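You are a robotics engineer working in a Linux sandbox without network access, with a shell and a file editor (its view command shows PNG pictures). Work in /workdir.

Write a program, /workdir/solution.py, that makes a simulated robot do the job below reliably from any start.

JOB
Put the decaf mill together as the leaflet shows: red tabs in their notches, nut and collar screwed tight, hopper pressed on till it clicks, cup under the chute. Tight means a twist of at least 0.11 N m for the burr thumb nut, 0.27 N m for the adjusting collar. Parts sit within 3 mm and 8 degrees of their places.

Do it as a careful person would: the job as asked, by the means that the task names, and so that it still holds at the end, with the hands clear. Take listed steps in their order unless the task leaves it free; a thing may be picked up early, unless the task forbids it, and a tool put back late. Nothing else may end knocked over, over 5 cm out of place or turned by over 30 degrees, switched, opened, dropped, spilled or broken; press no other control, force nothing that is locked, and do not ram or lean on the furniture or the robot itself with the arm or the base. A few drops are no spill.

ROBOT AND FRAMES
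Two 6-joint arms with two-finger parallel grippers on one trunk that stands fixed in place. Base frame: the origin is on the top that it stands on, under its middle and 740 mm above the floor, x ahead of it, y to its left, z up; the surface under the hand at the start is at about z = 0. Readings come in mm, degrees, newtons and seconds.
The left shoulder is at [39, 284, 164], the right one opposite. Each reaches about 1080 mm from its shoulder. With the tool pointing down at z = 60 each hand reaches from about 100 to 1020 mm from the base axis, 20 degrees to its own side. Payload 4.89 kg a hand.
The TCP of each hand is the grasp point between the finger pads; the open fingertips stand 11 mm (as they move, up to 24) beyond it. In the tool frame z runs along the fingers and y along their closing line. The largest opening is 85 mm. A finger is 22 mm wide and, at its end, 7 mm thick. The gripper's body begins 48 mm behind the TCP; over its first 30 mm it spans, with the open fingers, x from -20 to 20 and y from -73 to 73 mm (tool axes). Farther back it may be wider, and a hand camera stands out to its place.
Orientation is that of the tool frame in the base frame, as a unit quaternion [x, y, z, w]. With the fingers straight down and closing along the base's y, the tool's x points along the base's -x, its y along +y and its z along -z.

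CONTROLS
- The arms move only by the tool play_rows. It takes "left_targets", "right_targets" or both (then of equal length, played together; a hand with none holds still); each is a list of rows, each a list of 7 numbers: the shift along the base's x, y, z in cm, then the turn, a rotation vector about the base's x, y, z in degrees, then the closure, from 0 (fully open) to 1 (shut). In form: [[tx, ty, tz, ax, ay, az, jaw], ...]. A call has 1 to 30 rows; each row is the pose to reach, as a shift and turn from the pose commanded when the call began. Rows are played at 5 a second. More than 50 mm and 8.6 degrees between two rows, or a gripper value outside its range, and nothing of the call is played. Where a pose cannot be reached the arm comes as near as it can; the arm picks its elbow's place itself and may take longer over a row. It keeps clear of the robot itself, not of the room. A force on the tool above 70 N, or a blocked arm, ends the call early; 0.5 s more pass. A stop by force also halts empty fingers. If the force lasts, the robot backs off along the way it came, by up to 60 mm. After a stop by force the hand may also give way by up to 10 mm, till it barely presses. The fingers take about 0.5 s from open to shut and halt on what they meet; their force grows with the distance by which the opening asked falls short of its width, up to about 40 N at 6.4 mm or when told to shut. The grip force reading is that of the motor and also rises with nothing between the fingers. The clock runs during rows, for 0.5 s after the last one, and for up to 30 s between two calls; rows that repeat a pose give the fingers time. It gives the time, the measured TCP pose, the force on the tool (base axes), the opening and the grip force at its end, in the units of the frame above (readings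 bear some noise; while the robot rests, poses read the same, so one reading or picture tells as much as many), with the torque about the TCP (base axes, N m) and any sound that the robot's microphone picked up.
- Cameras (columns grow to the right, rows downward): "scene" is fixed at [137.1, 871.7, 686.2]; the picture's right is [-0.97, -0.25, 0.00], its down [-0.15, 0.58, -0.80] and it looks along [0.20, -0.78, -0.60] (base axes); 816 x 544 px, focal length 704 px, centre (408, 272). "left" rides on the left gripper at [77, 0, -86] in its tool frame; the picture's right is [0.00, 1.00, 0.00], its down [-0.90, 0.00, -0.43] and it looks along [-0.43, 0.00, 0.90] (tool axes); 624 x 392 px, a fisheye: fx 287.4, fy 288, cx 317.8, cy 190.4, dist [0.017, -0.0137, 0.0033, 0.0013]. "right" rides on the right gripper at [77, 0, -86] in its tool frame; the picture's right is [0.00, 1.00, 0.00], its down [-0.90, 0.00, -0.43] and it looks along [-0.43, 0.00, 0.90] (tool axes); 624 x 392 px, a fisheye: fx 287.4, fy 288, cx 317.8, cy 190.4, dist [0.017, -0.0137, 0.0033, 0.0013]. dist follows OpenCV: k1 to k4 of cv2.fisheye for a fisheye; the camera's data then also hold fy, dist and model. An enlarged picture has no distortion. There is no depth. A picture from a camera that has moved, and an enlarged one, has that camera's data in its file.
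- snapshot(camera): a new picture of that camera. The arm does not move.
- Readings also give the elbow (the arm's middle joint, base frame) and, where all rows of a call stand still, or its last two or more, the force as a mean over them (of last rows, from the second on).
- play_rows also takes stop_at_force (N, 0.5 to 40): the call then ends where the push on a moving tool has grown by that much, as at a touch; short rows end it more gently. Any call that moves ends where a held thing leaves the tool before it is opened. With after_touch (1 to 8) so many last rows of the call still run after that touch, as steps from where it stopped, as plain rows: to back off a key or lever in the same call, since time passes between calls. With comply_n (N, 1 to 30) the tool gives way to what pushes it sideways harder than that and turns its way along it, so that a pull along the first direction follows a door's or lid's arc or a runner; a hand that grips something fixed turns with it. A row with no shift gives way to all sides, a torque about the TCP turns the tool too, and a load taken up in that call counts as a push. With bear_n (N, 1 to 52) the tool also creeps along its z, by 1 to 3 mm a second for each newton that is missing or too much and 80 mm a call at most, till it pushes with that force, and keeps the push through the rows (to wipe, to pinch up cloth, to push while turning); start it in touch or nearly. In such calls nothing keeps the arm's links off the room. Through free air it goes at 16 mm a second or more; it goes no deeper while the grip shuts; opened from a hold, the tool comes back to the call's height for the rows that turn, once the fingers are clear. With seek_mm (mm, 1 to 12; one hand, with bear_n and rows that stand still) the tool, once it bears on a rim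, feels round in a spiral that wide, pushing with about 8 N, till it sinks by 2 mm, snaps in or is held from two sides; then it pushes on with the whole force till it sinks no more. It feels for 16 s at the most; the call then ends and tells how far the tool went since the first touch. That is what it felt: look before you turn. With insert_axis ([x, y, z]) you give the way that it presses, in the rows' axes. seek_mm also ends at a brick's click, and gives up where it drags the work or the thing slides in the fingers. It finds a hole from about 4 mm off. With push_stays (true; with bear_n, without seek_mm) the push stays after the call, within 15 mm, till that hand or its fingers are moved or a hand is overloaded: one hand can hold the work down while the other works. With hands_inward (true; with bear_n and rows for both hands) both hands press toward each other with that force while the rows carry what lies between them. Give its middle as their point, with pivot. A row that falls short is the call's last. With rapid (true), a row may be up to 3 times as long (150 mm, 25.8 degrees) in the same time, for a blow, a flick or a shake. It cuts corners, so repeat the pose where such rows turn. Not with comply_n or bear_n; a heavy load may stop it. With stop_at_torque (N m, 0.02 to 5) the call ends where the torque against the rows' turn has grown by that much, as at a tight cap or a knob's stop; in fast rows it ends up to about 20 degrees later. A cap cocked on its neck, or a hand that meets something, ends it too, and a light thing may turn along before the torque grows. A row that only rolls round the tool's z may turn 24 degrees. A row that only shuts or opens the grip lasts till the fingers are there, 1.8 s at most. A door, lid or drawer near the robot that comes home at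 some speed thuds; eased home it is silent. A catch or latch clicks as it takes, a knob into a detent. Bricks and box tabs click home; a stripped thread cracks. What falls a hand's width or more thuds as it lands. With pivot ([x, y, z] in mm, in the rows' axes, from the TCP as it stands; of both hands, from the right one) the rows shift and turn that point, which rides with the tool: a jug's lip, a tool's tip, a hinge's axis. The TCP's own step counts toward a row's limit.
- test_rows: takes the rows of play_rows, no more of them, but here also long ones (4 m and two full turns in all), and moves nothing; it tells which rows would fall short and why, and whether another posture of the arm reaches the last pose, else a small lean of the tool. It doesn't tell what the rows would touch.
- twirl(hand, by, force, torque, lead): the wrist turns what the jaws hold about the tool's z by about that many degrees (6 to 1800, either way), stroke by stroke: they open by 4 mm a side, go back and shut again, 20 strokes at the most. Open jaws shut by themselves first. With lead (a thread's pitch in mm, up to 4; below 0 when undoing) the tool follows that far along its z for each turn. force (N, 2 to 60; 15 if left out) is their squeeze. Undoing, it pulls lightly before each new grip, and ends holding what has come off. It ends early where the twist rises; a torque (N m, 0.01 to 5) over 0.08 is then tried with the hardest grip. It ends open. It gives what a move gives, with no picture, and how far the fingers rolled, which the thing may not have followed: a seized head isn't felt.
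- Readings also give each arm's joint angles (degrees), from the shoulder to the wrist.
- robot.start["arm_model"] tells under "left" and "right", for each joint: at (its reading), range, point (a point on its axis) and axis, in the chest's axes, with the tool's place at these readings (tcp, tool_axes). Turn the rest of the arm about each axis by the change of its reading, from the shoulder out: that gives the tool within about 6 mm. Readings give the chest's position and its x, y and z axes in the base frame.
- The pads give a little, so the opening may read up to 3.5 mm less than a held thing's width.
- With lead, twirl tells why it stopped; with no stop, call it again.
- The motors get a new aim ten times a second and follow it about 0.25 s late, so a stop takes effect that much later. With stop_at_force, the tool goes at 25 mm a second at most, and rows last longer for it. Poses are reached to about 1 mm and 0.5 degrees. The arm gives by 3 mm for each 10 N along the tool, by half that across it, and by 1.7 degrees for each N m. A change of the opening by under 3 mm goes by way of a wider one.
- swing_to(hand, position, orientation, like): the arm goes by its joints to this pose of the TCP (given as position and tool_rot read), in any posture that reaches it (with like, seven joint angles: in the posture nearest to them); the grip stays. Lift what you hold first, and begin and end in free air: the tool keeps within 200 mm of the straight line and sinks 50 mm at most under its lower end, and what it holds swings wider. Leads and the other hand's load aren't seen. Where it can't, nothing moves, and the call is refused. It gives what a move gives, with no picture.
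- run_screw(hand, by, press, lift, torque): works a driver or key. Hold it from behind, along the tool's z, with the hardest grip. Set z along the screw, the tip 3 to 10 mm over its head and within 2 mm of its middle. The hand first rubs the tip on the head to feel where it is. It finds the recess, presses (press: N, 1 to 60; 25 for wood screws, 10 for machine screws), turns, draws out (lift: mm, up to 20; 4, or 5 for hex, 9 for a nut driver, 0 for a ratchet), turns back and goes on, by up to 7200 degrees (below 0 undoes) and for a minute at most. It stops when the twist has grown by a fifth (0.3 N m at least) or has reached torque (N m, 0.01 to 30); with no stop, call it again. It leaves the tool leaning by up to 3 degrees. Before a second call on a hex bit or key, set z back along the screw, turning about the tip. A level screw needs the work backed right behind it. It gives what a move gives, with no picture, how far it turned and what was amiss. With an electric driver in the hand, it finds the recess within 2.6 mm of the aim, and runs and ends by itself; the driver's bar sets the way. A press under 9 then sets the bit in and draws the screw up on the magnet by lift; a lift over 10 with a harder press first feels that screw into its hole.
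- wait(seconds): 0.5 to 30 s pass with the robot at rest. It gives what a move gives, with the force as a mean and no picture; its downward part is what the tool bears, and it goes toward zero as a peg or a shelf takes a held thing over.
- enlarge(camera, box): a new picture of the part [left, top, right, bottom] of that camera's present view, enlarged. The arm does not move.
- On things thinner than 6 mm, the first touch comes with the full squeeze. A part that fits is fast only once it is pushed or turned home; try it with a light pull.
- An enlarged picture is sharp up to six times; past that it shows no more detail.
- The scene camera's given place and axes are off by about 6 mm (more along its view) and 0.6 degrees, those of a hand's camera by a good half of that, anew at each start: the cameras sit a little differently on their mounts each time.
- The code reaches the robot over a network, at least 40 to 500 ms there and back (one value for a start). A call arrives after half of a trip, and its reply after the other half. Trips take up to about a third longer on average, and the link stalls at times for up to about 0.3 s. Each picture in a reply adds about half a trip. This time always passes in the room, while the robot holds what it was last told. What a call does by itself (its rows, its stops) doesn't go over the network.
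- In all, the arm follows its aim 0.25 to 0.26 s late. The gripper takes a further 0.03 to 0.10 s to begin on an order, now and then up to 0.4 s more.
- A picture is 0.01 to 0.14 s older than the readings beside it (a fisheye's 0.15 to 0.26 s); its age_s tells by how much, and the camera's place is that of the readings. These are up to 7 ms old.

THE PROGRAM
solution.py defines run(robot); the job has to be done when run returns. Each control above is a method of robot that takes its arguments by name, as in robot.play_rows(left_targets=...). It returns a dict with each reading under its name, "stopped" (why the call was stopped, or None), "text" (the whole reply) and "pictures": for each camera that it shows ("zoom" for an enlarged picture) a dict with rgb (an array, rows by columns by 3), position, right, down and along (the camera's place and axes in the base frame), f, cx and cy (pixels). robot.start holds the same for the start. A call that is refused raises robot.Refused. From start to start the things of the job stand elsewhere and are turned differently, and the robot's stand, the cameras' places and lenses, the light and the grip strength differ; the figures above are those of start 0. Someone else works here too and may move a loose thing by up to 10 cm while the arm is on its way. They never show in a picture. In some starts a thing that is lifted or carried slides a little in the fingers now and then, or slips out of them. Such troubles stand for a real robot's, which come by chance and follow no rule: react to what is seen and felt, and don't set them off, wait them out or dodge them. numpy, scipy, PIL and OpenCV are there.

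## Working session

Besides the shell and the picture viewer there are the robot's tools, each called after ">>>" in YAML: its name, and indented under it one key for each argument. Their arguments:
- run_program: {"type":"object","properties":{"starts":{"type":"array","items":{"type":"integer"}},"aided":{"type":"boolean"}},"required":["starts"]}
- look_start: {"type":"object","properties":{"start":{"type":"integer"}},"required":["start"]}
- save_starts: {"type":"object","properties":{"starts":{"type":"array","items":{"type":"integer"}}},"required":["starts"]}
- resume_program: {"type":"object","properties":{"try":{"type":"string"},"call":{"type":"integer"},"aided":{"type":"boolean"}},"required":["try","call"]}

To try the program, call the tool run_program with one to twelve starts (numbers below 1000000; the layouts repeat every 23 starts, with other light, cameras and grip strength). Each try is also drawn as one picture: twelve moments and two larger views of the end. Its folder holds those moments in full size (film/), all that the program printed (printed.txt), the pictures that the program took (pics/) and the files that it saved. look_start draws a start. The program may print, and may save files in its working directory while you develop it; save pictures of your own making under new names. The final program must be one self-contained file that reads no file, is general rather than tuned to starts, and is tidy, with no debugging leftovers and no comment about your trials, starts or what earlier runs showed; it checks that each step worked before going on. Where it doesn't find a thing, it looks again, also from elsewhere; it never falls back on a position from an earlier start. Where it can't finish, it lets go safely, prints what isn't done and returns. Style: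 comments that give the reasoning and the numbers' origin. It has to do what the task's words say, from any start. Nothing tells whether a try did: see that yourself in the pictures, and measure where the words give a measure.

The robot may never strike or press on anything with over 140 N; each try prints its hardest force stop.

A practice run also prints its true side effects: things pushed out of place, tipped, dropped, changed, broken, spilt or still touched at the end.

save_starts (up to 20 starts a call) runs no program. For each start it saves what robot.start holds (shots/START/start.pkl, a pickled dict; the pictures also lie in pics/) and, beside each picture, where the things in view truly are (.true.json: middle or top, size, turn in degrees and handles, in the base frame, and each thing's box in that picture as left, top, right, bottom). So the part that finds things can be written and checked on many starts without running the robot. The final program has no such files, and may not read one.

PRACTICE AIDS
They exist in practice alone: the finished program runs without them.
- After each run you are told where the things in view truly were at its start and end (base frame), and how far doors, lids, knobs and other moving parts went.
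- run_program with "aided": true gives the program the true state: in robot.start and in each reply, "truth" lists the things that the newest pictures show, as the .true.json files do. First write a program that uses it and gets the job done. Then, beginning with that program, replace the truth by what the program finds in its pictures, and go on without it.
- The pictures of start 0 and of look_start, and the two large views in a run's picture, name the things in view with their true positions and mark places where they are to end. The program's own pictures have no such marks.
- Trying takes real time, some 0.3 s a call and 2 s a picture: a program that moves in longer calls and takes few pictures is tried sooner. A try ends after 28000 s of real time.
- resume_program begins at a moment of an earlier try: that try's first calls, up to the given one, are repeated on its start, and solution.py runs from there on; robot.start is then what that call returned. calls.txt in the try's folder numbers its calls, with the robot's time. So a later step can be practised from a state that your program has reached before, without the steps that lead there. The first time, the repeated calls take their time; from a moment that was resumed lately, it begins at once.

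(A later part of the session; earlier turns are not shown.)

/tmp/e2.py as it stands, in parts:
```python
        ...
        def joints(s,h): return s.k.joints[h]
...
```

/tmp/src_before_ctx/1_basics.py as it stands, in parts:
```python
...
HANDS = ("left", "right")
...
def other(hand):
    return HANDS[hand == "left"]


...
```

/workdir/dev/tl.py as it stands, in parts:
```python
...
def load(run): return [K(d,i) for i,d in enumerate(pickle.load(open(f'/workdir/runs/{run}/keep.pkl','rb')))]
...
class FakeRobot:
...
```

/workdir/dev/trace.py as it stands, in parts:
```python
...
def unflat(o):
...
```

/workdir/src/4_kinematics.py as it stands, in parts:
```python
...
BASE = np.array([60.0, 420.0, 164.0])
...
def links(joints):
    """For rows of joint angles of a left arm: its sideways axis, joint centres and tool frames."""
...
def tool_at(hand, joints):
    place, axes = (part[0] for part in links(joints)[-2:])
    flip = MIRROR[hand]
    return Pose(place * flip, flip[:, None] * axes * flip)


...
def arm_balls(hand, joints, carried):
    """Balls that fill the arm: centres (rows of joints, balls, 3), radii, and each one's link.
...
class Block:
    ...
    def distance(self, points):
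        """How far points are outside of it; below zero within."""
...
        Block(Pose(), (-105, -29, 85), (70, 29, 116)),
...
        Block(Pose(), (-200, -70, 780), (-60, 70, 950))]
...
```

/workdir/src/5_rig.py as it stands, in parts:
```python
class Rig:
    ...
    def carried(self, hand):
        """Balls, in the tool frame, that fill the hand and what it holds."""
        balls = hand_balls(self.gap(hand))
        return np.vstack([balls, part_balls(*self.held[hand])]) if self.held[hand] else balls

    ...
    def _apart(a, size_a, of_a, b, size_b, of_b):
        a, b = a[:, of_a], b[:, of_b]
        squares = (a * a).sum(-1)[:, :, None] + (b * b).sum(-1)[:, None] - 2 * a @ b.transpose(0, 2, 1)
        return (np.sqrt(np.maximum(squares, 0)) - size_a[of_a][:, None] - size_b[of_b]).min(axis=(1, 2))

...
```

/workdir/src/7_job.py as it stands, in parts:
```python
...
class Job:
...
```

```bash
cd /workdir; cat src/4_kinematics.py; ls runs | grep 031; cat dev/ev.sh; cat dev/trace.py | head -150
```

```text
# ---------------------------------------------------------------------------------------------
# The arms' geometry. The robot keeps clear of itself but not of the room, so paths are checked
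# here. Lengths are those of robot.start["arm_model"]; the right arm mirrors the left one.
# Joints: base, shoulder, elbow, three of the wrist.
# ---------------------------------------------------------------------------------------------

BASE = np.array([60.0, 420.0, 164.0])
UPPER_ARM, FOREARM, WRIST, HAND = 425.0, 392.0, 100.0, 242.0
UPPER_ARM_SIDE, FOREARM_SIDE, WRIST_SIDE = 138.0, 7.0, 134.0  # offsets from the base axis
MIRROR = {"left": np.array([1.0, 1, 1]), "right": np.array([1.0, -1, 1])}
# The joints' ranges less 5 degrees; the middle wrist joint also keeps off its singular 0.
LOWEST = np.array([-165.0, -90, 12, -61, 18, -170])
HIGHEST = np.array([165.0, 107, 159, 268, 162, 170])


def links(joints):
    """For rows of joint angles of a left arm: its sideways axis, joint centres and tool frames."""
    q = np.radians(np.atleast_2d(joints)).T[:, :, None]
    ahead = np.cos(q[0]) * X - np.sin(q[0]) * Y
    side = np.sin(q[0]) * X + np.cos(q[0]) * Y

    def leaning(a):
        return np.sin(a) * ahead + np.cos(a) * Z

    elbow = BASE + UPPER_ARM * leaning(q[1])
    wrist = elbow + FOREARM * leaning(q[1] + q[2])
    pitch = q[1] + q[2] - q[3] + np.pi / 2
    neck = leaning(pitch)
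    palm = wrist - WRIST_SIDE * side + WRIST * neck
    z = np.sin(q[4]) * leaning(pitch + np.pi / 2) - np.cos(q[4]) * side
    x = -np.cos(q[5]) * neck + np.sin(q[5]) * np.cross(z, neck)
    return side, elbow, wrist, palm, palm + HAND * z, np.stack([x, np.cross(z, x), z], axis=-1)


def tool_at(hand, joints):
    place, axes = (part[0] for part in links(joints)[-2:])
    flip = MIRROR[hand]
    return Pose(place * flip, flip[:, None] * axes * flip)


def joints_for(hand, tool):
    """Joint angles for a tool pose, in the posture that the arms start in; None if out of reach."""
    flip = MIRROR[hand]
    x, _, z = (flip[:, None] * tool.R * flip).T
    palm = tool.p * flip - HAND * z - BASE
    out = np.hypot(palm[0], palm[1])
    if out < WRIST_SIDE + 5:
        return None
    pan = np.arctan2(palm[1], palm[0]) + np.arcsin(WRIST_SIDE / out)
    ahead, side = np.array([np.cos(pan), np.sin(pan), 0]), np.array([-np.sin(pan), np.cos(pan), 0])
    neck = unit(np.cross(z, side))
    r, h = (palm - WRIST * neck) @ ahead, (palm - WRIST * neck) @ Z
    cosine = (r * r + h * h - UPPER_ARM ** 2 - FOREARM ** 2) / (2 * UPPER_ARM * FOREARM)
    if abs(cosine) > 1:
        return None
    bend = np.arccos(cosine)
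    lean = np.arctan2(r, h) - np.arctan2(FOREARM * np.sin(bend), UPPER_ARM + FOREARM * cosine)
    pitch = np.arctan2(neck @ ahead, neck @ Z)
    q = np.degrees([-pan, lean, bend, lean + bend - pitch + np.pi / 2, np.arccos(np.clip(-z @ side, -1, 1)),
                    np.arctan2(x @ np.cross(z, neck), -x @ neck)])
    q[0], q[3] = wrap(q[0]), wrap(q[3] - 104) + 104
    return q if np.all((q >= LOWEST) & (q <= HIGHEST)) else None


def hand_balls(gap):
    """Balls (x, y, z, radius) in the tool frame that fill the gripper and its camera."""
    tip, inner = tip_reach(gap), gap / 2
    balls = [(0, 0, -140, 41), (0, 0, -112, 40), (78, 0, -92, 23), (50, 0, -108, 14), (-36, 0, -100, 22),
             (0, 0, -68, 21)]
    for s in (-1, 1):
        balls += [(x, s * (inner + 3.5), tip - z, 3.6) for x in (-7.5, 0, 7.5) for z in (3.5, 10, 18)]
        balls += [(x, s * (inner + 7), tip - z, 7.2) for x in (-4, 4) for z in (13, 24, 34)]
        balls += [(x, s * (inner + 8), tip - 46, 11) for x in (-9, 9)]
        balls += [(0, s * (inner + 19), tip - 50, 13), (0, s * (47 + gap / 8), tip - 72, 15),
                  (0, s * (52 + gap / 12), -84, 15), (0, s * 22, -72, 22)]
    return np.array(balls, float)


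def part_balls(name, pose):
    """Two rings of balls that fill a part."""
    shape = PARTS[name].shape
    size = min(shape.radius, shape.height / 2, 12)
    centres = np.vstack([circle(shape.radius - size, z, 10) for z in (size, shape.height - size)])
    return np.column_stack([pose(centres), np.full(len(centres), 1.3 * size)])


def arm_balls(hand, joints, carried):
    """Balls that fill the arm: centres (rows of joints, balls, 3), radii, and each one's link.

    Links: 0 shoulder, 1 upper arm, 2 elbow and forearm, 3 wrist, 4 what the tool frame carries."""
    side, elbow, wrist, palm, tcp, axes = links(joints)
    base, z = BASE + 0 * side, axes[:, :, 2]
    neck = wrist - WRIST_SIDE * side
    rods = ((0, base - 120 * Z, base + 10 * Z, 64, 4),
            (0, base - 40 * side, base - 150 * side, 63, 4),
            (1, base - UPPER_ARM_SIDE * side, elbow - UPPER_ARM_SIDE * side, 56, 10),
            (2, elbow - 150 * side, elbow - 10 * side, 63, 4),
            (2, elbow - FOREARM_SIDE * side, wrist - FOREARM_SIDE * side, 45, 10),
            (3, wrist + 12 * side, neck, 44, 4),
            (3, neck - 0.2 * (palm - neck), palm, 44, 4),
            (3, palm - 20 * z, palm + 70 * z, 43, 3))
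    centres = [a[:, None] + (b - a)[:, None] * np.linspace(0, 1, n)[:, None] for _, a, b, _, n in rods]
    centres.append(tcp[:, None] + np.einsum("nij,bj->nbi", axes, carried[:, :3] * MIRROR[hand]))
    radii = np.concatenate([[r] * n for *_, r, n in rods] + [carried[:, 3]])
    link = np.concatenate([[k] * n for k, *_, n in rods] + [[4] * len(carried)])
    return np.concatenate(centres, axis=1) * MIRROR[hand], radii, link


class Block:
    """An obstacle: a box between two corners or, with a `bore`, the tube that fits in it."""

    def __init__(self, pose, low, high, bore=None):
        self.local = (pose @ Pose(np.add(low, high) / 2)).inverse()
        self.half, self.bore = np.subtract(high, low) / 2, bore

    def distance(self, points):
        """How far points are outside of it; below zero within."""
        local = self.local(points)
        q = np.abs(local) - self.half
        if self.bore is not None:
            radius = np.hypot(local[..., 0], local[..., 1])
            q = np.stack([radius - self.half[0], self.bore - radius, q[..., 2]], axis=-1)
        return np.linalg.norm(np.maximum(q, 0), axis=-1) + np.minimum(q.max(axis=-1), 0)


def drum(pose, radius, top, foot=0, bore=-np.inf):
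    return Block(pose, (-radius, -radius, foot), (radius, radius, top), bore)


# The camera mast on the trunk: foot, bracket, leaning pole and head.
MAST = [drum(Pose(), 52, 95),
        Block(Pose(), (-105, -29, 85), (70, 29, 116)),
        drum(Pose((5, 0, 110), turn(-12.5 * Y)), 22, 720),
        Block(Pose(), (-200, -70, 780), (-60, 70, 950))]
FEET = [drum(Pose((60, side * 420, 0)), 76, 40) for side in (-1, 1)]


031_start100
031_start102
031_start104
031_start107
031_start109
031_start111
031_start114
031_start92
031_start93
031_start98
031_start99
#!/bin/bash
# events of a traced run between two calls
awk -v a=${2:-0} -v b=${3:-99999} '$1+0>=a && $1+0<=b' /workdir/runs/$1/log.txt | grep -E "#####|= (left|right) local|Trouble|> set_down|> survey|MOVED|= (sweeper|cone|nut|ring|collar|seal|hopper|lid|cup) foot|> find_on_mill|= mill.*chances" | sed -E 's/ +/ /g; s/array//g; s/= mill.*chances/chances/; s/\[[0-9.]+s\]//; s/sup( [0-9.]+)* ([0-9.]+)/sup \2/' | awk '{k=$0; sub(/^ *[0-9]+ [0-9.]+ /,"",k); if(k!=p) print; p=k}' | cut -c1-${4:-150}


import pickle,os,json,glob,sys,time,functools,traceback
np.set_printoptions(precision=1,suppress=True,linewidth=200)
SHORT={'decaf mill':'mill','grounds sweeper':'sweeper','cone burr':'cone','burr thumb nut':'nut','ring burr':'ring','adjusting collar':'collar','hopper seal':'seal','small hopper':'hopper','small hopper lid':'lid','grounds cup':'cup','mill leaflet':'leaflet','mill parts board':'b1','mill fittings board':'b2'}
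TR=dict(n=0,depth=0,truth={},stack=[],keep=[],clock=0,job=None)
LOG=open('log.txt','w')
def log(*a): print(f"{TR['n']:4d} {TR['clock']:6.1f} "+'  '*TR['depth']+' '.join(map(str,a)),file=LOG,flush=True)
def flat(o):
    if isinstance(o,Pose): return ('P',o.p,o.R)
    if isinstance(o,Block): return ('B',flat(o.local),o.half,o.bore)
    if isinstance(o,Grasp): return ('G',flat(vars(o)))
    if isinstance(o,dict): return {k:flat(v) for k,v in o.items() if k!='rgb'}
    if isinstance(o,list): return [flat(v) for v in o]
    if isinstance(o,tuple): return ('T',[flat(v) for v in o])
    return o
def unflat(o):
    if isinstance(o,tuple):
        if o[0]=='P': return Pose(o[1],o[2])
        if o[0]=='T': return tuple(unflat(v) for v in o[1])
        if o[0]=='G': g=Grasp.__new__(Grasp); vars(g).update(unflat(o[1])); return g
        b=Block.__new__(Block); b.local,b.half,b.bore=unflat(o[1]),o[2],(-np.inf if o[3] is True else None if o[3] is False else o[3]); return b
    if isinstance(o,dict): return {k:unflat(v) for k,v in o.items()}
    if isinstance(o,list): return [unflat(v) for v in o]
    return o
class Tracing:
    def __init__(s,robot): s.r,s.start,s.Refused=robot,robot.start,robot.Refused; s.seen(robot.start)
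    def seen(s,r):
        TR['clock']=r.get('clock',TR['clock'])
        for t in r.get('truth') or []:
            if t['name'] in SHORT:
                n=SHORT[t['name']]; o=TR['truth'].get(n); j=TR['job']
                if o and j and norm(np.subtract(o['centre'],t['centre']))>5 and not (n==TR.get('part') and j.handled): log('!! MOVED',n,o['centre'],'->',t['centre'],'since',o['n'])
                TR['truth'][n]=dict(t,n=TR['n'])
    def __getattr__(s,k):
        f=getattr(s.r,k)
        def g(**a):
            try: r=f(**a)
            except s.Refused as e: log('!! REFUSED',k,e); raise
            TR['n']+=1; s.seen(r)
            if k=='test_rows': log('. test',r['text'][:300].replace('\n',' | '))
            elif k!='enlarge' and not(k=='wait' and a['seconds']==.5 and not r.get('heard') and not r['stopped']):
                h='left' if 'left_targets' in a or a.get('hand')=='left' else 'right' if k!='wait' else (TR['job'].hand or 'right')
                rows=a.get(h+'_targets',[]); opt={x:y for x,y in a.items() if 'targets' not in x and x not in('hand','insert_axis')}
                ex=[l for l in r['text'].split('\n') if not l.startswith(('left_','right_','chest','clock','truth','stopped','pictures','The ')) and l.strip() and 'joints allow' not in l and 'head pan' not in l]
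                log('.',k[:5],h[0],len(rows),opt or '','p',np.array(r[h+'_position']),'F',np.array(r[h+'_force']),'gap',r[h+'_finger_gap'],'STOP '+r['stopped'] if r['stopped'] else '',' | '.join(ex)[:260])
            return r
        return g
def versus(name,pose):
    t=TR['truth'].get(name)
    s=f'{name} foot {pose.p} tilt {angle(pose.axis,Z):.1f}'
    if name=='mill':
        s=f'mill {pose.p} head {heading(pose.R[:,0]):.1f}'
        return s+(f" err {(pose([34,0,0])-t['centre'])[:2]} dyaw {wrap(heading(pose.R[:,0])-t['yaw']+90):.1f}" if t else '')
    if t: s+=f" err {pose(PARTS[name].middle)-t['centre']} truetilt {t['tilt']} age {TR['n']-t['n']}"+(f" dyaw {wrap(heading(pose.R[:,1])-t['yaw'],180):.1f}" if name=='ring' else '')
    return s
def traced(cls,name,after=None):
    f=getattr(cls,name)
    @functools.wraps(f)
    def g(self,*a,**k):
        log('>',name,*[x for x in a if isinstance(x,(str,int,float,bool,np.integer))]); TR['depth']+=1; TR['stack'].append(name); t=time.process_time()
        try:
            r=f(self,*a,**k)
            if after: log('=',after(self,r,*a),f'[{time.process_time()-t:.1f}s]')
            return r
        except Trouble as e: log('!! Trouble',e); raise
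        finally: TR['depth']-=1; TR['stack'].pop()
    setattr(cls,name,g)
_fit=fit
def fit(pictures,shape,*a,**k):
    r=_fit(pictures,shape,*a,**k); TR.setdefault('fits',[]).append((r.support,r.pose)); return r
def fits():
    s=' '.join(f'{x:.2f}' for x,_ in TR.get('fits',[])[-6:]); TR['fits']=[]; return 'sup '+s
_enlarge=Rig.enlarge
def enlarge(self,hand,box):
    p=_enlarge(self,hand,box); j=TR['job']
    TR['keep'].append(dict(n=TR['n'],why='/'.join(TR['stack']),part=TR.get('part'),jpg=cv2.imencode('.jpg',p.rgb[:,:,::-1],[1,96])[1],hand=hand,stated=flat(p.stated),f=p.f,centre=p.centre,mounts=flat(p.mounts),tool=flat(p.tool),gap=p.gap,
        joints={h:self.joints(h) for h in HANDS},held=flat(self.held[hand]),mill=flat(j.scene.mill),at=flat(j.scene.at),fitted=list(j.scene.fitted),truth=dict(TR['truth'])))
    log('. zoom',hand[0],len(TR['keep'])-1); return p
Rig.enlarge=enlarge
def held_text(j):
    n,h=j.rig.held[j.hand]; return f'held {h.p} axis {h.axis*100} | '+versus(n,j.rig.tool(j.hand)@h)
traced(Scene,'seek')
traced(Job,'holds',lambda j,r:r)
traced(Job,'goes_in',lambda j,r,n:f'{r} foot {j.foot()}')
traced(Scene,'survey',lambda s,r,*a:'\n'.join([versus('mill',s.mill)+f' boards {len(s.boards)} chances {[p.p for p in r]}']+[' '*24+versus(n,p) for n,p in s.at.items()]))
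traced(Scene,'calibrate',lambda s,r,h:f'mount {s.rig.mounts[h].p} {turn_of(s.rig.mounts[h].R)*10}/10 '+versus('mill',s.mill)+' '+fits())
traced(Scene,'examine',lambda s,r,h,n:versus(n,s.at[n])+' '+fits())
traced(Scene,'confirm',lambda s,r,h,n,p:versus(n,s.at[n])+' '+fits())
traced(Scene,'look_at_mill',lambda s,r,h:versus('mill',s.mill)+' '+fits())
traced(Scene,'look_at_holder',lambda s,r,h:versus('mill',s.mill)+' '+fits())
traced(Rig,'allows',lambda s,r,*a:r)
traced(Scene,'inspect',lambda s,r,h,n:f'{r} '+' '.join(f'{x:.2f}:{(s.place_of(n).inverse()@p).p}/{angle(p.axis,Z):.1f}' for x,p in TR['fits'][-1:])+fits()[:0]+' true '+versus(n,s.place_of(n)))
traced(Scene,'find_on_mill',lambda s,r,n:(versus(n,r[0]) if r else 'none')+' '+fits())
_persist=Job.persist
Job.persist=lambda j,n:n in j.scene.fitted or _persist(j,n)
traced(Job,'choose_grasp',lambda j,g,*a:f'{g.hand} local {g.local.p} lean {angle(g.local.axis,-Z):.0f} merit {g.merit:.1f}')
traced(Job,'take',lambda j,r,n:held_text(j))
traced(Job,'look_in_hand',lambda j,r:held_text(j)+' '+fits())
traced(Job,'lower',lambda j,r,*a:f'{r} foot {j.foot()}')
traced(Job,'press',lambda j,r,*a:f'foot {j.foot()}')
traced(Job,'drive_home',lambda j,r,*a:f'foot {j.foot()} latched {j.rig.latched}')
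traced(Job,'serve',lambda j,r,*a:f'foot {j.foot()}')
for _n in('lift','let_go','set_down','set_in','recover','click_again'): traced(Job,_n)
for _n in('make_way','withdraw'): traced(Rig,_n)
_mount=Job.mount
def mount(self,name):
    TR['part']=name; tag=f"{name}{TR['n']}"
    if 'rig' in vars(self) and TR['n']:
        pickle.dump(flat(dict(job={k:v for k,v in vars(self).items() if k not in('rig','scene')},scene={k:v for k,v in {**vars(self.scene),'first_look':[]}.items() if k!='rig'},
            rig={k:v for k,v in vars(self.rig).items() if k not in('robot','now','random')},n=TR['n'],truth=TR['truth'])),open(f'cp_{tag}.pkl','wb'))
    log('=====',tag); return _mount(self,name)
Job.mount=mount
RESUME=None
def run(robot):
    robot=Tracing(robot)
    if RESUME:
        d=unflat(pickle.load(open(RESUME,'rb'))); job=Job.__new__(Job); vars(job).update(d['job']); rig=job.rig=Rig.__new__(Rig); rig.at_rest=False; rig.latched='hopper' in d['scene']['fitted']; vars(rig).update(d['rig'])
        rig.robot,rig.now,rig.random=robot,robot.start,np.random.default_rng(0); sc=job.scene=Scene.__new__(Scene); vars(sc).update(d['scene']); sc.rig=rig; TR['n']=d['n']; TR['truth']={**d['truth'],**TR['truth']}
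    else: job=Job(robot)
    TR['job']=job
    try: job.run()
    except BaseException: log(traceback.format_exc()); raise
    finally: pickle.dump(TR['keep'],open('keep.pkl','wb')); log('END')
```

```bash
cd /workdir; cat src/2b_parts.py; cat dev/tl.py; cat dev/ex.py; cat /tmp/g2.py
```

```text
def tube(inner, outer, z0, z1):
    return [(inner, z0), (outer, z0), (outer, z1), (inner, z1)]


class Part:
    """shape:  as it stands on the table, the way up that it is fitted
    skin:   a circle (radius, z) within it, where its colour is read
    colour: its lightness and warmth against the table's (see `tone`), and their spreads
    grip:   height of the fingertips above its foot, and the opening that it then reads
    entry:  height of its foot above the table where it meets the close fit that guides it
    seat:   height of its foot above the table once it is on the mill"""

    def __init__(self, title, shape, skin, colour, grip, entry, seat):
        self.title, self.shape, self.entry, self.seat = title, shape, entry, seat
        self.skin = circle(*skin, count=10)
        self.tone, self.tone_spread = np.reshape(colour, (2, 2))
        self.tips, self.width = grip
        self.middle = Z * shape.height / 2
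        outline = shape.rims + [end for wall in shape.walls for end in (wall[:2], wall[2:])]
        widest = [z for radius, z in outline if radius > shape.radius - 1.2]
        self.waist = Z * (min(widest) + max(widest)) / 2  # the middle of its widest band


PARTS = {  # in the leaflet's order
    "sweeper": Part("grounds sweeper", Shape(
        [tube(4.3, 21.5, 0, 2.6), tube(4.3, 8, 0, 13.7)],
        [(21.6, 0.8), (21.6, 2.3), (8, 13.5), (4.35, 13.7), (5.5, 0)], [(8, 6, 8, 13.5)]),
        skin=(14, 1.5), colour=(0, -0.13, 0.25, 0.06), grip=(7.5, 15.7), entry=167, seat=125),
    "cone": Part("cone burr", Shape(
        [[(4.3, 0), (15, 0), (14, 9.5), (8.7, 18), (4.3, 18)]],
        [(15.1, 0.3), (8.7, 18), (4.35, 18), (4.35, 0)], [(15.1, 0, 14, 9.5), (14, 9.5, 8.7, 18)]),
        skin=(9, 7), colour=(-0.6, -0.18, 0.3, 0.09), grip=(3, 28), entry=167, seat=139),
    "nut": Part("burr thumb nut", Shape(
        [[(4.2, 0), (9.4, 0), (9.4, 11), (8, 13.2), (4, 14.4), (0, 14.6), (0, 11), (4.2, 11)]],
        [(9.4, 0.1), (9.1, 10.9), (7.9, 13.2), (4.3, 0)], [(9.4, 0, 9.4, 11)]),
        skin=(5, 7), colour=(-0.25, 0.55, 0.4, 0.15), grip=(3.5, 18.4), entry=167, seat=157),
    "ring": Part("ring burr", Shape(
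        [tube(17, 22.4, 0, 35.6), tube(17, 27.4, 5.6, 10.7)],
        [(22.3, 35.2), (16.9, 35.6), (27.4, 10.6), (27.4, 5.8), (22.3, 0.4), (16.9, 0)], [(22.4, 11, 22.4, 35)]),
        skin=(20, 20), colour=(-0.96, -0.15, 0.3, 0.1), grip=(18, 43.6), entry=136, seat=131),
    "collar": Part("adjusting collar", Shape(
        [tube(28.3, 29.9, 0, 17.6), tube(23, 29.9, 13.7, 17.6)],
        [(29.9, 17.4), (23, 17.5), (29.9, 0.3), (23, 13.7), (28.3, 0)], [(29.9, 0, 29.9, 17.4)]),
        skin=(27, 16), colour=(-0.05, -0.15, 0.45, 0.09), grip=(6, 59.4), entry=153, seat=129),
    "seal": Part("hopper seal", Shape(
        [tube(22.7, 27.5, 1, 8), tube(23.6, 26.6, 0, 9)],
        [(27.6, 7.8), (27.6, 0.8), (26.8, 9), (23.6, 9.1), (22.9, 1)], [(27.6, 1, 27.6, 8)]),
        skin=(24.6, 5), colour=(-0.5, 0.82, 0.35, 0.22), grip=(2.5, 53.5), entry=167, seat=147),
    "hopper": Part("small hopper", Shape(  # clear plastic: it hides nothing
        [], [(39.9, 71.7), (37.1, 71.6), (39.9, 37.8), (37.1, 37.8), (23.1, 13.7), (25.8, 0), (23.1, 0.3)],
        [(39.9, 38, 39.9, 72), (25.8, 14, 39.9, 38), (25.8, 0, 25.8, 14)]),
        skin=(31, 27), colour=(-0.55, 0.1, 0.2, 0.1), grip=(50, 79.5), entry=167, seat=156),
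    "lid": Part("small hopper lid", Shape(
        [tube(0, 36, 0, 7), tube(0, 41, 6.7, 9.2), tube(0, 11, 7, 26.5)],
        [(41.1, 9.1), (41.1, 7.4), (11, 25.6), (36, 0.5)], [(11, 9.5, 11, 25.6)]),
        skin=(25, 7), colour=(-0.9, -0.19, 0.35, 0.07), grip=(13, 22.4), entry=228, seat=221),
    "cup": Part("grounds cup", Shape(
        [tube(25.6, 27, 0, 55), tube(0, 27, 0, 1.6)],
        [(26.9, 55), (25.9, 55), (27.1, 1.6), (25.6, 1.6), (25.7, 0)], [(27.1, 1.5, 27.1, 55)]),
        skin=(26, 30), colour=(-0.42, -0.11, 0.28, 0.12), grip=(30, 53.2), entry=20, seat=14),
}
TAB = (27.5, 3.0, 17)  # the ring's two red tabs, on its y axis: radius, height, width in degrees

# The mill's frame: origin on the table under the shaft, x toward the chute, notches on the y axis.
PLATE, BODY = ((-60, -54.3, 0), (128, 54.3, 14)), ((-55, -50, 0), (45, 50, 125))
CHUTE = ((40, -13, 83), (77, 13, 121))
OUTLINE = Shape(  # the edges of plate and chute; those of the body are rounded
    lines=[((x, -48, z), (x, 48, z)) for x in (-60, 128) for z in (1, 13.2)]
    + [((x, s * 54.3, z), (x + 86, s * 54.3, z)) for x in (-54, 36) for s in (-1, 1) for z in (1, 13.2)]
    + [((46, s * 12.7, 119), (75.5, s * 12.7, 98)) for s in (-1, 1)] + [((75.5, -12, 98), (75.5, 12, 98))],
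    boxes=[np.add(box, [[0.5, 0.5, 0], [-0.5, -0.5, -1]]) for box in (PLATE, BODY)])
HOLDER = 82.0  # from the shaft to the middle of the cup's place, within a half-round ridge
RIDGE = 6  # its height; it leaves the cup 1.6 mm of play
# The plate's edges round the cup's place, seen from there.
APRON = Shape(lines=[((46, -48, z), (46, 48, z)) for z in (-13, -0.8)]
              + [((-36, s * 54.3, z), (40, s * 54.3, z)) for s in (-1, 1) for z in (-13, -0.8)],
              boxes=[((-140, -53.8, -13.5), (45.5, 53.8, -1))] + [np.subtract(box, (HOLDER, 0, 14)) for box in (BODY, CHUTE)])


def mill_shape(fitted=(), outline=False):
    """The burr seat and shaft with the parts now on them; with `outline` also plate and chute."""
    sections = [tube(23, 28, 124.8, 136.1), [(0, 125), (4, 125), (4, 165.8), (2.8, 167), (0, 167)]]
    rims, walls = [(23, 136.1), (27.95, 136.1), (2.85, 167), (28, 124.8)], [(4, 135, 4, 155)]
    lines = [((x, s * 23.2, 136.1), (x, s * 27.2, 136.1)) for x in (-5, 5) for s in (-1, 1)]
    for part in (PARTS[name] for name in fitted if name != "cup"):
        sections += [np.add(section, (0, part.seat)) for section in part.shape.sections]
        rims += [(radius, z + part.seat) for radius, z in part.shape.rims]
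        walls += [np.add(wall, (0, part.seat, 0, part.seat)) for wall in part.shape.walls]
    return Shape(sections, rims, walls, lines + OUTLINE.lines * outline, OUTLINE.boxes)


# The boards that most parts lie on, and the leaflet: an easel whose face, with its printed grid,
# leans back at 59 degrees from the middle of its lower edge.
BOARD_BOX = ((-125, -105, 0), (125, 105, 8))
BOARD = Shape(lines=[((s * 125, -100, 7), (s * 125, 100, 7)) for s in (-1, 1)]
              + [((-120, s * 105, 7), (120, s * 105, 7)) for s in (-1, 1)])
FACE, FACE_BOX = Pose(R=turn(-59 * Y)), ((0, -212, -165), (308, 212, 3))
LEAFLET = Shape(lines=[FACE([(up, -202, 0), (up, 202, 0)]) for up in (0, 8, 95, 183, 271)]
                + [FACE([(8, y, 0), (271, y, 0)]) for y in (-210, -202, -101, 0, 101, 202, 210)])

import sys,glob,json,pickle,time,os,gc
for f in sorted(glob.glob('/workdir/src/[1-7]*.py')): exec(compile(open(f).read(),f,'exec'))
np.set_printoptions(precision=2,suppress=True,linewidth=190)
_t=open('/workdir/dev/trace.py').read(); exec(_t[_t.index('def flat'):_t.index('class Tracing')])
_l=open('/workdir/dev/lib.py').read(); exec(_l[_l.index('def draw'):_l.index('def solve_dims')])
class K:
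    def __init__(s,d,i): vars(s).update(d); s.i=i; s.mill=unflat(s.mill); s.at=unflat(s.at); s.held=unflat(s.held); s._p=None
    @property
    def pic(s):
        if s._p is None:
            st=unflat(s.stated); s._p=Picture(dict(rgb=cv2.imdecode(s.jpg,1)[:,:,::-1].copy(),position=st.p,right=st.R[:,0],down=st.R[:,1],along=st.R[:,2],f=s.f,cx=s.centre[0]+.5,cy=s.centre[1]+.5),s.hand,unflat(s.mounts),unflat(s.tool),s.gap)
        return s._p
def load(run): return [K(d,i) for i,d in enumerate(pickle.load(open(f'/workdir/runs/{run}/keep.pkl','rb')))]
def label(im,t): cv2.putText(im,t,(3,14),0,.5,(255,255,0),1); return im
class FakeRobot:
    start=pickle.load(open('/workdir/shots/14/start.pkl','rb'))
# replay examine offline: ex.py 'glob' [k/n] [names]
exec(open('/workdir/dev/tl.py').read())
if os.environ.get('OLD'): exec(open(os.environ['OLD']).read())
class More(Exception): pass
def scene_for(ks):
    class R: room={}; floor=0
    sc=Scene.__new__(Scene); sc.rig=R(); sc.at=dict(ks[0].at); sc.fitted=list(ks[0].fitted); sc.mill=ks[0].mill; sc.boards=[]
    def pictures_of(*a):
        for k in ks: yield k.pic
        raise More
    sc.pictures_of=pictures_of
    sc.table_tone={h:TONES[ks[0].run][h] for h in HANDS}
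    return sc
TONES=pickle.load(open('/workdir/dev/tones.pkl','rb'))
def case(f):
    c=pickle.load(open(f,'rb')); ks=[K(d,0) for d in c['pics']]; ks[0].run='_'.join(os.path.basename(f).split('_')[-3:-1]); return c,ks
if __name__=='__main__' and sys.argv[0].endswith('ex.py'):
    i,n=map(int,sys.argv[2].split('/')); SUP=[]; _acc=Scene.accept
    def accept(s,name,found): SUP.append((found.support,found.pose,s.likeness([m.picture for m in found.matches],name,found.pose(PARTS[name].skin)))); return _acc(s,name,found)
    Scene.accept=accept; cnt={}; last=None
    for f in sorted(glob.glob('/workdir/dev/ex/'+sys.argv[1]+'.pkl'))[i::n]:
        c,ks=case(f); name=c['args'][-1]
        if sys.argv[3:] and name not in sys.argv[3:]: continue
        sc=scene_for(ks); t=ks[-1].truth[name]; mid=PARTS[name].middle; SUP.clear(); t0=time.time()
        g=sc.at[name](mid)-t['centre'] if c['kind']=='examine' else np.zeros(3); there=norm(g[:2])<35 and (c['kind']=='examine' or t['centre'][2]>110 or name=='cup' and norm((t['centre']-sc.place_of('cup').p)[:2])<45)
        key=(ks[0].run,name,tuple(t['centre']),round(norm(g)/10))
        if key==last: continue
        last=key; res='ok'
        try:
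            if c['kind']=='examine': sc.examine(None,name)
            else: sc.at.pop(name,None); res='ok' if list(sc.find_on_mill(name)) else 'reject'
        except Trouble: res='reject'
        except More: res='more' if not SUP else 'ok'
        e=SUP[-1][1](mid)-t['centre'] if SUP else np.zeros(3); dt=angle(SUP[-1][1].axis,Z)-t['tilt'] if SUP else 0
        if name=='seal': dt=min(abs(dt),abs(180-dt-2*t['tilt']))
        v=res+('-there' if there else '-absent')+('-WRONG' if res=='ok' and (norm(e)>2.2 or abs(dt)>5) else '')
        cnt[v]=cnt.get(v,0)+1
        if v not in('ok-there','reject-absent') or os.environ.get('ALL'): print(os.path.basename(f)[:-4],name,v,'guess err',g.round(),'tilt',t['tilt'],'z',t['centre'][2],'err',e.round(1),'dt %.0f'%dt,'sup %.2f like %.2f'%SUP[-1][::2] if SUP else '','%.1fs'%(time.time()-t0),flush=True)
    print(cnt)
exec(open('/workdir/dev/tl.py').read())
import re
def job_at(run,call):
    cps=sorted(glob.glob(f'/workdir/runs/{run}/cp_*.pkl'),key=lambda f:int(re.search(r'(\d+)\.pkl',f).group(1)))
    d=unflat(pickle.load(open(cps[-1],'rb'))) if cps else None
    return d
for run,lo,hi,name in (('030_start72',328,600,'cone'),('030_start73',225,420,'cup'),('030_start83',282,528,'cone'),('030_start71',0,999,'nut'),('030_start69',0,999,'nut'),('030_start74',0,999,'nut'),('030_start89',0,999,'nut'),('030_start87',0,999,'nut'),('030_start83',0,999,'nut')):
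    ks=load(run); sv=[k for k in ks if 'survey' in k.why and 'calibrate' not in k.why][:8]
    ex=[k for k in ks if lo<k.n<hi and k.part==name and k.why.endswith('examine') and name in k.at and norm(k.at[name](PARTS[name].middle)-k.truth[name]['centre'])<3 and (name!='nut' or k.truth[name]['centre'][2]>100)]
    if not ex: continue
    k=ex[-1]; job=Job(FakeRobot()); sc=job.scene; sc.find_leaflet([q.pic for q in sv]); sc.find_boards([q.pic for q in sv]); sc.note_mill(k.mill); job.rig.floor=95
    for n,p in k.at.items(): sc.note(n,p)
    t0=time.time()
    try:
        g=job.choose_grasp(name); tool,back=g.on(sc.at[name],job.ground(name)); print(run,name,k.truth[name]['centre'],k.truth[name]['tilt'],g.hand,'merit %.1f width %.0f least %.0f back %.1f lean %.0f'%(g.merit,g.width,g.least,back,angle(tool.axis,-Z)),'closing vs axis %.0f'%angle(tool.R[:,1],sc.at[name].axis),'%.1fs'%(time.time()-t0), 'in mill frame',sc.mill.inverse()(tool.p),sc.mill.R.T@tool.R[:,1])
    except Trouble as e: print(run,name,k.truth[name]['centre'],e,'%.1fs'%(time.time()-t0))
    del ks; gc.collect()
```

```bash
cd /workdir; grep -n "no clear path" runs/031_start92/log.txt | head -3; grep -n "no clear path" runs/031_start99/log.txt | head -3; n=$(grep -n "no clear path" runs/031_start92/log.txt | head -1 | cut -d: -f1); sed -n "$((n-22)),$((n+6))p" runs/031_start92/log.txt | cut -c1-200; echo ------; n=$(grep -n "no clear path" runs/031_start99/log.txt | head -1 | cut -d: -f1); sed -n "$((n-25)),$((n+6))p" runs/031_start99/log.txt | cut -c1-200; ls runs/031_start92/cp_hopper* runs/031_start99/cp_* | tail -30
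```

```text
1509: 989 2616.3       !! Trouble no clear path for the right arm
1510: 989 2616.3     !! Trouble no clear path for the right arm
1511: 989 2616.3   !! Trouble no clear path for the right arm
730: 446 1138.0       !! Trouble no clear path for the right arm
731: 446 1138.0     !! Trouble no clear path for the right arm
732: 446 1138.0   !! Trouble no clear path for the right arm
 980 2595.8     > make_way right
 981 2597.0     . play_ r 2  p [  92.2 -201.2  204.8] F [-0.5 -0.3  0.8] gap 85.3  
 983 2598.0     . zoom r 300
 983 2598.0     = hopper foot [ -40.6 -294.2   95.8] tilt 128.9 err [-328.7 -179.2   29.3] truetilt 70 age 0 sup 0.28 0.09 0.15 0.06 0.03 0.40 [10.4s]
 983 2598.0 ##### lies hopper ([316.0, -115.0, 44.0], 70) seen tilt 129
 983 2598.0 > take hopper
 983 2598.0   > choose_grasp hopper
 983 2598.0     !! Trouble no hand can get at it
 983 2598.0   !! Trouble no hand can get at it
 983 2598.0 > recover
 984 2610.1   . wait r 0 {'seconds': 1.0} p [  92.2 -201.2  204.8] F [ 0.1 -0.2 -0.4] gap 85.3  
 984 2610.1   > let_go
 985 2610.9     . play_ r 1  p [  92.2 -201.2  204.8] F [-0.5  0.2  0.6] gap 85.3  
 985 2610.9 ===== hopper985
 985 2610.9 > seek hopper True False
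 985 2610.9   > survey hopper True
 985 2610.9     > make_way left
 986 2615.2     . play_ l 18  p [439.9 172.1 379.8] F [-0.7  1.  -0.2] gap 82.5  
 988 2616.3     . zoom l 301
 989 2616.3     . zoom l 302
 989 2616.3     > make_way right
 989 2616.3     > withdraw right
 989 2616.3       !! Trouble no clear path for the right arm
 989 2616.3     !! Trouble no clear path for the right arm
 989 2616.3   !! Trouble no clear path for the right arm
 989 2616.3 > recover
 990 2648.0   . wait r 0 {'seconds': 1.0} p [  92.2 -201.2  204.8] F [ 0.1 -0.3  0.7] gap 85.3  
 990 2648.0   > let_go
 991 2648.8     . play_ r 1  p [  92.2 -201.2  204.8] F [0.4 0.  0.2] gap 85.3  
------
 432 1116.8     . test every row is in reach
 432 1116.8     = True [0.0s]
 433 1120.4   . play_ r 4 {'stop_at_force': 6} p [-69.5 100.6  73.6] F [ 0.4 -0.5 -0.5] gap 67.2  
 433 1120.4   > confirm right seal
 435 1121.5     . zoom r 102
 435 1121.5     = seal foot [-53.7  59.9  27.6] tilt 89.9 err [-0.3 -0.6 -0.4] truetilt 90 age 0 sup 0.59 0.60 [0.2s]
 436 1123.5   . play_ r 30  p [-69.6  87.2  61.5] F [-0.1 -0.1 -0.3] gap 67.2  right hand out of reach, approached as far as the arm can: row 5 (row 5: the arm would meet the robot's body; short by 2.
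 436 1123.5   !! Trouble the right hand was held up on its way (out of reach)
 436 1123.5 > recover
 437 1125.1   . wait r 0 {'seconds': 1.0} p [-69.6  87.2  61.4] F [ 0.2  0.3 -0.3] gap 67.2  
 437 1125.1   > let_go
 438 1126.2     . play_ r 1  p [-69.6  87.2  61.4] F [0.5 0.6 0.5] gap 75.2  
 439 1127.6     . play_ r 4  p [-74.6  95.1  85.6] F [ 0.3 -0.1  0.2] gap 75.2  
 440 1128.8     . play_ r 3  p [-74.2  95.1 125.9] F [-0.1 -0.3 -0.2] gap 75.2  right hand out of reach, approached as far as the arm can: row 3 (row 3: the arm would meet the robot's body; short by 6
 440 1128.8 ===== seal440
 440 1128.8 > seek seal True False
 440 1128.8   > survey seal True
 440 1128.8     > make_way left
 441 1134.6     . play_ l 25  p [439.4 170.3 381.9] F [-0.1 -0.1  0.1] gap 84.9  
 443 1135.7     . zoom l 103
 444 1135.7     . zoom l 104
 445 1137.0     . play_ r 1  p [-74.2  95.1 125.7] F [-0.7 -0.4  0.9] gap 75.2  right hand out of reach, approached as far as the arm can: row 1 (row 1: the arm would meet the robot's body; short by 5
 446 1138.0     . play_ r 1  p [-74.2  95.1 125.6] F [-0.4  0.7  0.4] gap 85.0  
 446 1138.0     > make_way right
 446 1138.0     > withdraw right
 446 1138.0       !! Trouble no clear path for the right arm
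 446 1138.0     !! Trouble no clear path for the right arm
 446 1138.0   !! Trouble no clear path for the right arm
 446 1138.0 > recover
 447 1169.6   . wait r 0 {'seconds': 1.0} p [-74.2  95.1 125.6] F [-0.3  0.1 -0.6] gap 85.0  
 447 1169.6   > let_go
 448 1170.4     . play_ r 1  p [-74.2  95.1 125.6] F [0.9 0.8 0.2] gap 85.0  
runs/031_start92/cp_hopper457.pkl
runs/031_start92/cp_hopper492.pkl
runs/031_start92/cp_hopper516.pkl
runs/031_start92/cp_hopper663.pkl
runs/031_start92/cp_hopper687.pkl
runs/031_start92/cp_hopper711.pkl
runs/031_start92/cp_hopper846.pkl
runs/031_start92/cp_hopper870.pkl
runs/031_start92/cp_hopper894.pkl
runs/031_start92/cp_hopper985.pkl
runs/031_start92/cp_hopper991.pkl
runs/031_start92/cp_hopper997.pkl
runs/031_start99/cp_collar230.pkl
runs/031_start99/cp_cone108.pkl
runs/031_start99/cp_nut149.pkl
runs/031_start99/cp_ring191.pkl
runs/031_start99/cp_seal271.pkl
runs/031_start99/cp_seal301.pkl
runs/031_start99/cp_seal355.pkl
runs/031_start99/cp_seal395.pkl
runs/031_start99/cp_seal440.pkl
runs/031_start99/cp_seal448.pkl
runs/031_start99/cp_seal454.pkl
runs/031_start99/cp_seal460.pkl
runs/031_start99/cp_seal466.pkl
runs/031_start99/cp_seal472.pkl
runs/031_start99/cp_seal478.pkl
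runs/031_start99/cp_seal484.pkl
runs/031_start99/cp_seal490.pkl
runs/031_start99/cp_seal496.pkl
```

```bash
cd /workdir; cat > /tmp/st.py <<'E'
exec(open('/workdir/dev/tl.py').read())
def job_from(cp,joints,gaps=(85,85)):
    d=unflat(pickle.load(open(cp,'rb'))); job=Job(FakeRobot()); vars(job).update(d['job']); vars(job.rig).update(d['rig']); vars(job.scene).update(d['scene'])
    rig=job.rig; rig.now=dict(rig.now)
    for h,g in zip(HANDS,gaps):
        q=joints[h]; t=tool_at(h,q); rig.now[h+'_joint angles']=np.insert(q,2,0); rig.now[h+'_position']=t.p; rig.now[h+'_tool_rot']=Rotation.from_matrix(t.R).as_quat(); rig.now[h+'_finger_gap']=g
    return job
def why(rig,hand,q):
    c,r,l=arm_balls(hand,q,rig.carried(hand)); out={}
    out['self']=rig._apart(c,r,l>=3,c,r+rig.SHY,l<=1)[0]; out['self2']=rig._apart(c,r,l==4,c,r,l==2)[0]
    b,s,o=arm_balls(other(hand),rig.joints(other(hand)),rig.carried(other(hand))); out['other']=rig._apart(c,r+9*(l<=2),l>=0,b,s+18*(o<=2),o>=0)[0]
    out['floor']=(c[:,:,2]-r-rig.floor)[:,l>1].min()
    for n,bs in [('mast',MAST),('feet',FEET)]+list(rig.room.items()): out[n]=min((k.distance(c[:,l>0])-r[l>0]).min() for k in bs)
    side,_,_,palm=links(q)[:4]; out['steer']=(np.sum((palm-BASE)*np.cross(side,Z),axis=1)-70)[0]
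    return {k:round(float(v)) for k,v in out.items() if v<40}
if __name__=='__main__' and 'st.py' in sys.argv[0]:
  for run,cp,i in (('031_start92','cp_hopper991.pkl',302),('031_start99','cp_seal448.pkl',104)):
    ks=load(run); k=ks[i]; job=job_from(f'/workdir/runs/{run}/{cp}',k.joints); rig=job.rig
    print(run,k.joints,why(rig,'right',k.joints['right'])); print([ (q.i,q.joints['right']) for q in ks[i-6:i-1]])
    g=np.array([0.0,-25,100,75,90,0]); print('goal',why(rig,'right',g))
    for s in np.linspace(0,1,11): print(s.round(1),why(rig,'right',k.joints['right']*(1-s)+g*s))
    del ks
E
python3 /tmp/st.py
```

```text
031_start92 {'left': array([ 16.7, -10.2,  95.6,  90.3,  91.3,  16.8]), 'right': array([ 49.1, -31.7, 130.5,  81.3,  93.5, 169.7])} {'walls': 25, 'hopper': -5}
[(296, array([ 29.9, -15.1,  95.3,  80.2,  89.9,  90.1])), (297, array([ 29.9, -15.1,  95.3,  80.2,  89.9,  90.1])), (298, array([ 29.9, -15.1,  95.3,  80.2,  89.9,  90.1])), (299, array([ 49.1, -31.8, 130.7,  81.4,  93.7, 169.3])), (300, array([ 49.1, -31.7, 130.5,  81.3,  93.5, 169.7]))]
goal {'hopper': 21}
0.0 {'walls': 25, 'hopper': -5}
0.1 {'hopper': -11}
0.2 {'hopper': -15}
0.3 {'hopper': -18}
0.4 {'hopper': -18}
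0.5 {'hopper': -15}
0.6 {'hopper': -9}
0.7 {'hopper': -1}
0.8 {'hopper': 6}
0.9 {'hopper': 14}
1.0 {'hopper': 21}
031_start99 {'left': array([ 17.1, -10.1,  95.4,  90.1,  91.6,  16.7]), 'right': array([ 94.8,  21.2,  95.7,  98.8, 100.2, -10.2])} {'floor': 12, 'mast': 9}
[(98, array([ 18.8, -12.8,  93.8,  61.9,  83.7,  17.7])), (99, array([ 18.8, -12.8,  93.8,  61.9,  83.7,  17.7])), (100, array([  76.3,   13.6,  102.2,  101.1,   79.3, -144.7])), (101, array([ 94.8,  22. ,  90.5,  96.4,  97.6, 155.5])), (102, array([ 94.7,  40.3,  76.3,  71.8, 101.4, -11.1]))]
goal {}
0.0 {'floor': 12, 'mast': 9}
0.1 {'other': 11, 'mast': -6}
0.2 {}
0.3 {}
0.4 {}
0.5 {}
0.6 {}
0.7 {}
0.8 {}
0.9 {}
1.0 {}
```

```bash
cd /workdir; dev/ev.sh 031_start104 0 900 170 | grep -v "survey" | head -70; sed -n 1,104p src/2a_shape.py | grep -n "clear" 
```

```text
 60 91.0 chances [([150., 300., 8.])]
 66 131.2 = sweeper foot [149.2 299.1 8. ] tilt 0.0 err [ 0.2 0.1 -0.1] truetilt 0 age 0 sup 0.65 
 66 131.2 ##### lies sweeper ([149.0, 299.0, 15.0], 0) seen tilt 0
 66 131.2 = right local [ 0. 0. 31.6] lean 0 merit -2.0 
 74 151.7 = sweeper foot [149. 299.3 8. ] tilt 0.0 err [-0. 0.3 -0.1] truetilt 0 age 0 sup 0.59 
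 74 151.7 = right local [ 0. 0. 31.6] lean 0 merit 3.0 
 78 163.1 !! MOVED sweeper [149.0, 299.0, 15.0] -> [155.0, 234.0, 15.0] since 77
 80 164.1 !! Trouble the grounds sweeper is not where it was
 102 189.1 chances [([154., 234., 8.])]
 108 228.3 = sweeper foot [155.2 234. 8. ] tilt 0.0 err [ 0.2 -0. -0.1] truetilt 0 age 0 sup 0.59 
 108 228.3 ##### lies sweeper ([155.0, 234.0, 15.0], 0) seen tilt 0
 108 228.3 = left local [ 0. -0. 33.5] lean 14 merit -3.8 
 114 242.8 = sweeper foot [155.1 233.8 8. ] tilt 0.0 err [ 0.1 -0.2 -0.1] truetilt 0 age 0 sup 0.58 
 114 242.8 = left local [ 0. -0. 33.5] lean 14 merit 1.2 
 120 256.8 = sweeper foot [155.2 233.8 8. ] tilt 0.0 err [ 0.2 -0.2 -0.1] truetilt 0 age 0 sup 0.79 
 128 271.7 ##### DROP sweeper tilt 36 at [ 392. -135.1 0. ]
 131 275.6 > set_down
 153 303.9 chances [([ 404. , -162. , 13.7])]
 159 343.7 !! Trouble the grounds sweeper is not where it was
 165 357.9 = sweeper foot [ 403.9 -162.2 13.5] tilt 178.7 err [-0.1 -0.1 -0.4] truetilt 180 age 0 sup 0.40 
 165 357.9 ##### lies sweeper ([404.0, -162.0, 7.0], 180) seen tilt 179
 165 357.9 = right local [ -4.4 -4.9 -11.2] lean 153 merit -15.1 
 171 373.5 = sweeper foot [ 404. -162. 13.6] tilt 179.4 err [-0. 0. -0.3] truetilt 180 age 0 sup 0.41 
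 171 373.5 = right local [ 5.4 -3.9 -11.2] lean 152 merit -9.7 
 178 395.1 = sweeper foot [ 404.2 -162. 13.9] tilt 178.7 err [ 0. -0.1 0. ] truetilt 180 age 0 sup 0.61 
 184 403.5 > set_down
 190 420.1 ##### lies sweeper ([468.0, -120.0, 7.0], 180) seen tilt 90
 190 420.1 = right local [ 4.5 -10.7 10. ] lean 54 merit -0.3 
 204 461.6 = sweeper foot [ 468.1 -119.7 13.3] tilt 172.0 err [ 0.1 -0.6 -0.4] truetilt 180 age 0 sup 0.39 
 204 461.6 = right local [ -3.7 -5.7 -11.1] lean 152 merit -6.7 
 210 482.4 = sweeper foot [ 468.2 -119.6 13.4] tilt 176.2 err [ 0.3 -0.1 -0.4] truetilt 180 age 0 sup 0.51 
 217 491.6 > set_down
 223 509.3 ##### lies sweeper ([471.0, -160.0, 7.0], 180) seen tilt 90
 223 509.3 = right local [-2.3 9.7 11.9] lean 44 merit -1.2 
 237 549.8 = sweeper foot [ 470.7 -160.3 13.3] tilt 175.9 err [-0.1 0.1 -0.5] truetilt 180 age 0 sup 0.40 
 237 549.8 = right local [ -7.9 0.5 -10.5] lean 147 merit -6.7 
 243 567.5 = sweeper foot [ 470.6 -160.2 13.5] tilt 178.7 err [-0.2 -0.2 -0.4] truetilt 180 age 0 sup 0.59 
 252 578.0 > set_down
 258 596.5 ##### lies sweeper ([470.0, -146.0, 7.0], 180) seen tilt 90
 258 596.5 = right local [-1.1 -9.9 11.9] lean 44 merit -2.4 
 265 609.7 !! Trouble the grounds sweeper is not where it was
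 283 631.8 chances [([ 470.8, -146. , 14.9])]
 289 671.6 = sweeper foot [ 470.3 -145.7 13.3] tilt 179.0 err [ 0.3 0.4 -0.6] truetilt 180 age 0 sup 0.42 
 289 671.6 ##### lies sweeper ([470.0, -146.0, 7.0], 180) seen tilt 179
 289 671.6 = right local [ 1.2 8.2 -10.2] lean 145 merit -12.8 
 295 687.3 = sweeper foot [ 470.2 -145.7 13.2] tilt 178.8 err [ 0.2 0.5 -0.7] truetilt 180 age 0 sup 0.42 
 295 687.3 = right local [ 1.6 6.1 -11.3] lean 154 merit -13.2 
 301 704.3 = sweeper foot [ 470.2 -145.7 13.2] tilt 178.7 err [ 0.2 0.5 -0.6] truetilt 180 age 0 sup 0.61 
 311 715.6 > set_down
 318 734.3 ##### lies sweeper ([483.0, -163.0, 7.0], 180) seen tilt 90
 318 734.3 = right local [-5.5 10.2 10. ] lean 54 merit -3.0 
 325 747.0 !! Trouble the grounds sweeper is not where it was
 343 767.4 chances [([ 482.8, -162. , 14.9])]
 349 807.2 = sweeper foot [ 482.7 -162.8 13.3] tilt 179.3 err [-0.2 0.3 -0.5] truetilt 180 age 0 sup 0.41 
 349 807.2 ##### lies sweeper ([483.0, -163.0, 7.0], 180) seen tilt 179
 349 807.2 = left local [ -8.2 1.6 -10.1] lean 145 merit -13.8 
 356 827.7 = sweeper foot [ 482.6 -162.9 14.8] tilt 178.3 err [-0.2 0.3 1. ] truetilt 180 age 0 sup 0.41 
 356 827.7 = left local [ -8. 1.4 -10.3] lean 146 merit -8.8 
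 363 850.0 = sweeper foot [ 482.6 -162.9 14.4] tilt 178.3 err [-0.2 0.2 0.6] truetilt 180 age 0 sup 0.56 
 371 859.9 > set_down
 377 878.3 ##### lies sweeper ([494.0, -136.0, 7.0], 180) seen tilt 90
 377 878.3 = left local [-12.9 -6.3 1.6] lean 90 merit -14.7 
 387 900.7 = sweeper foot [ 493.7 -135.6 14.3] tilt 178.5 err [-0.1 0.4 0.5] truetilt 180 age 0 sup 0.52 
 387 900.7 = left local [ -3. -7.8 -10.1] lean 144 merit -10.6 
 393 922.4 = sweeper foot [ 493.8 -135.4 14.5] tilt 178.6 err [-0.1 0.5 0.7] truetilt 180 age 0 sup 0.51 
 401 932.6 > set_down
 407 950.5 !! Trouble the left hand was held up on its way (out of reach)
 430 978.5 chances [([ 476. , -120. , 13.7])]
 436 1018.3 = sweeper foot [ 475.9 -120. 13.6] tilt 179.3 err [-0.1 0.1 -0.3] truetilt 180 age 0 sup 0.41 
 436 1018.3 ##### lies sweeper ([476.0, -120.0, 7.0], 180) seen tilt 179
21:        # The least share of its edges that a true match shows; clear plastic has faint ones.
22:        self.clear = 0.35 if self.sections or self.lines else 0.17
```

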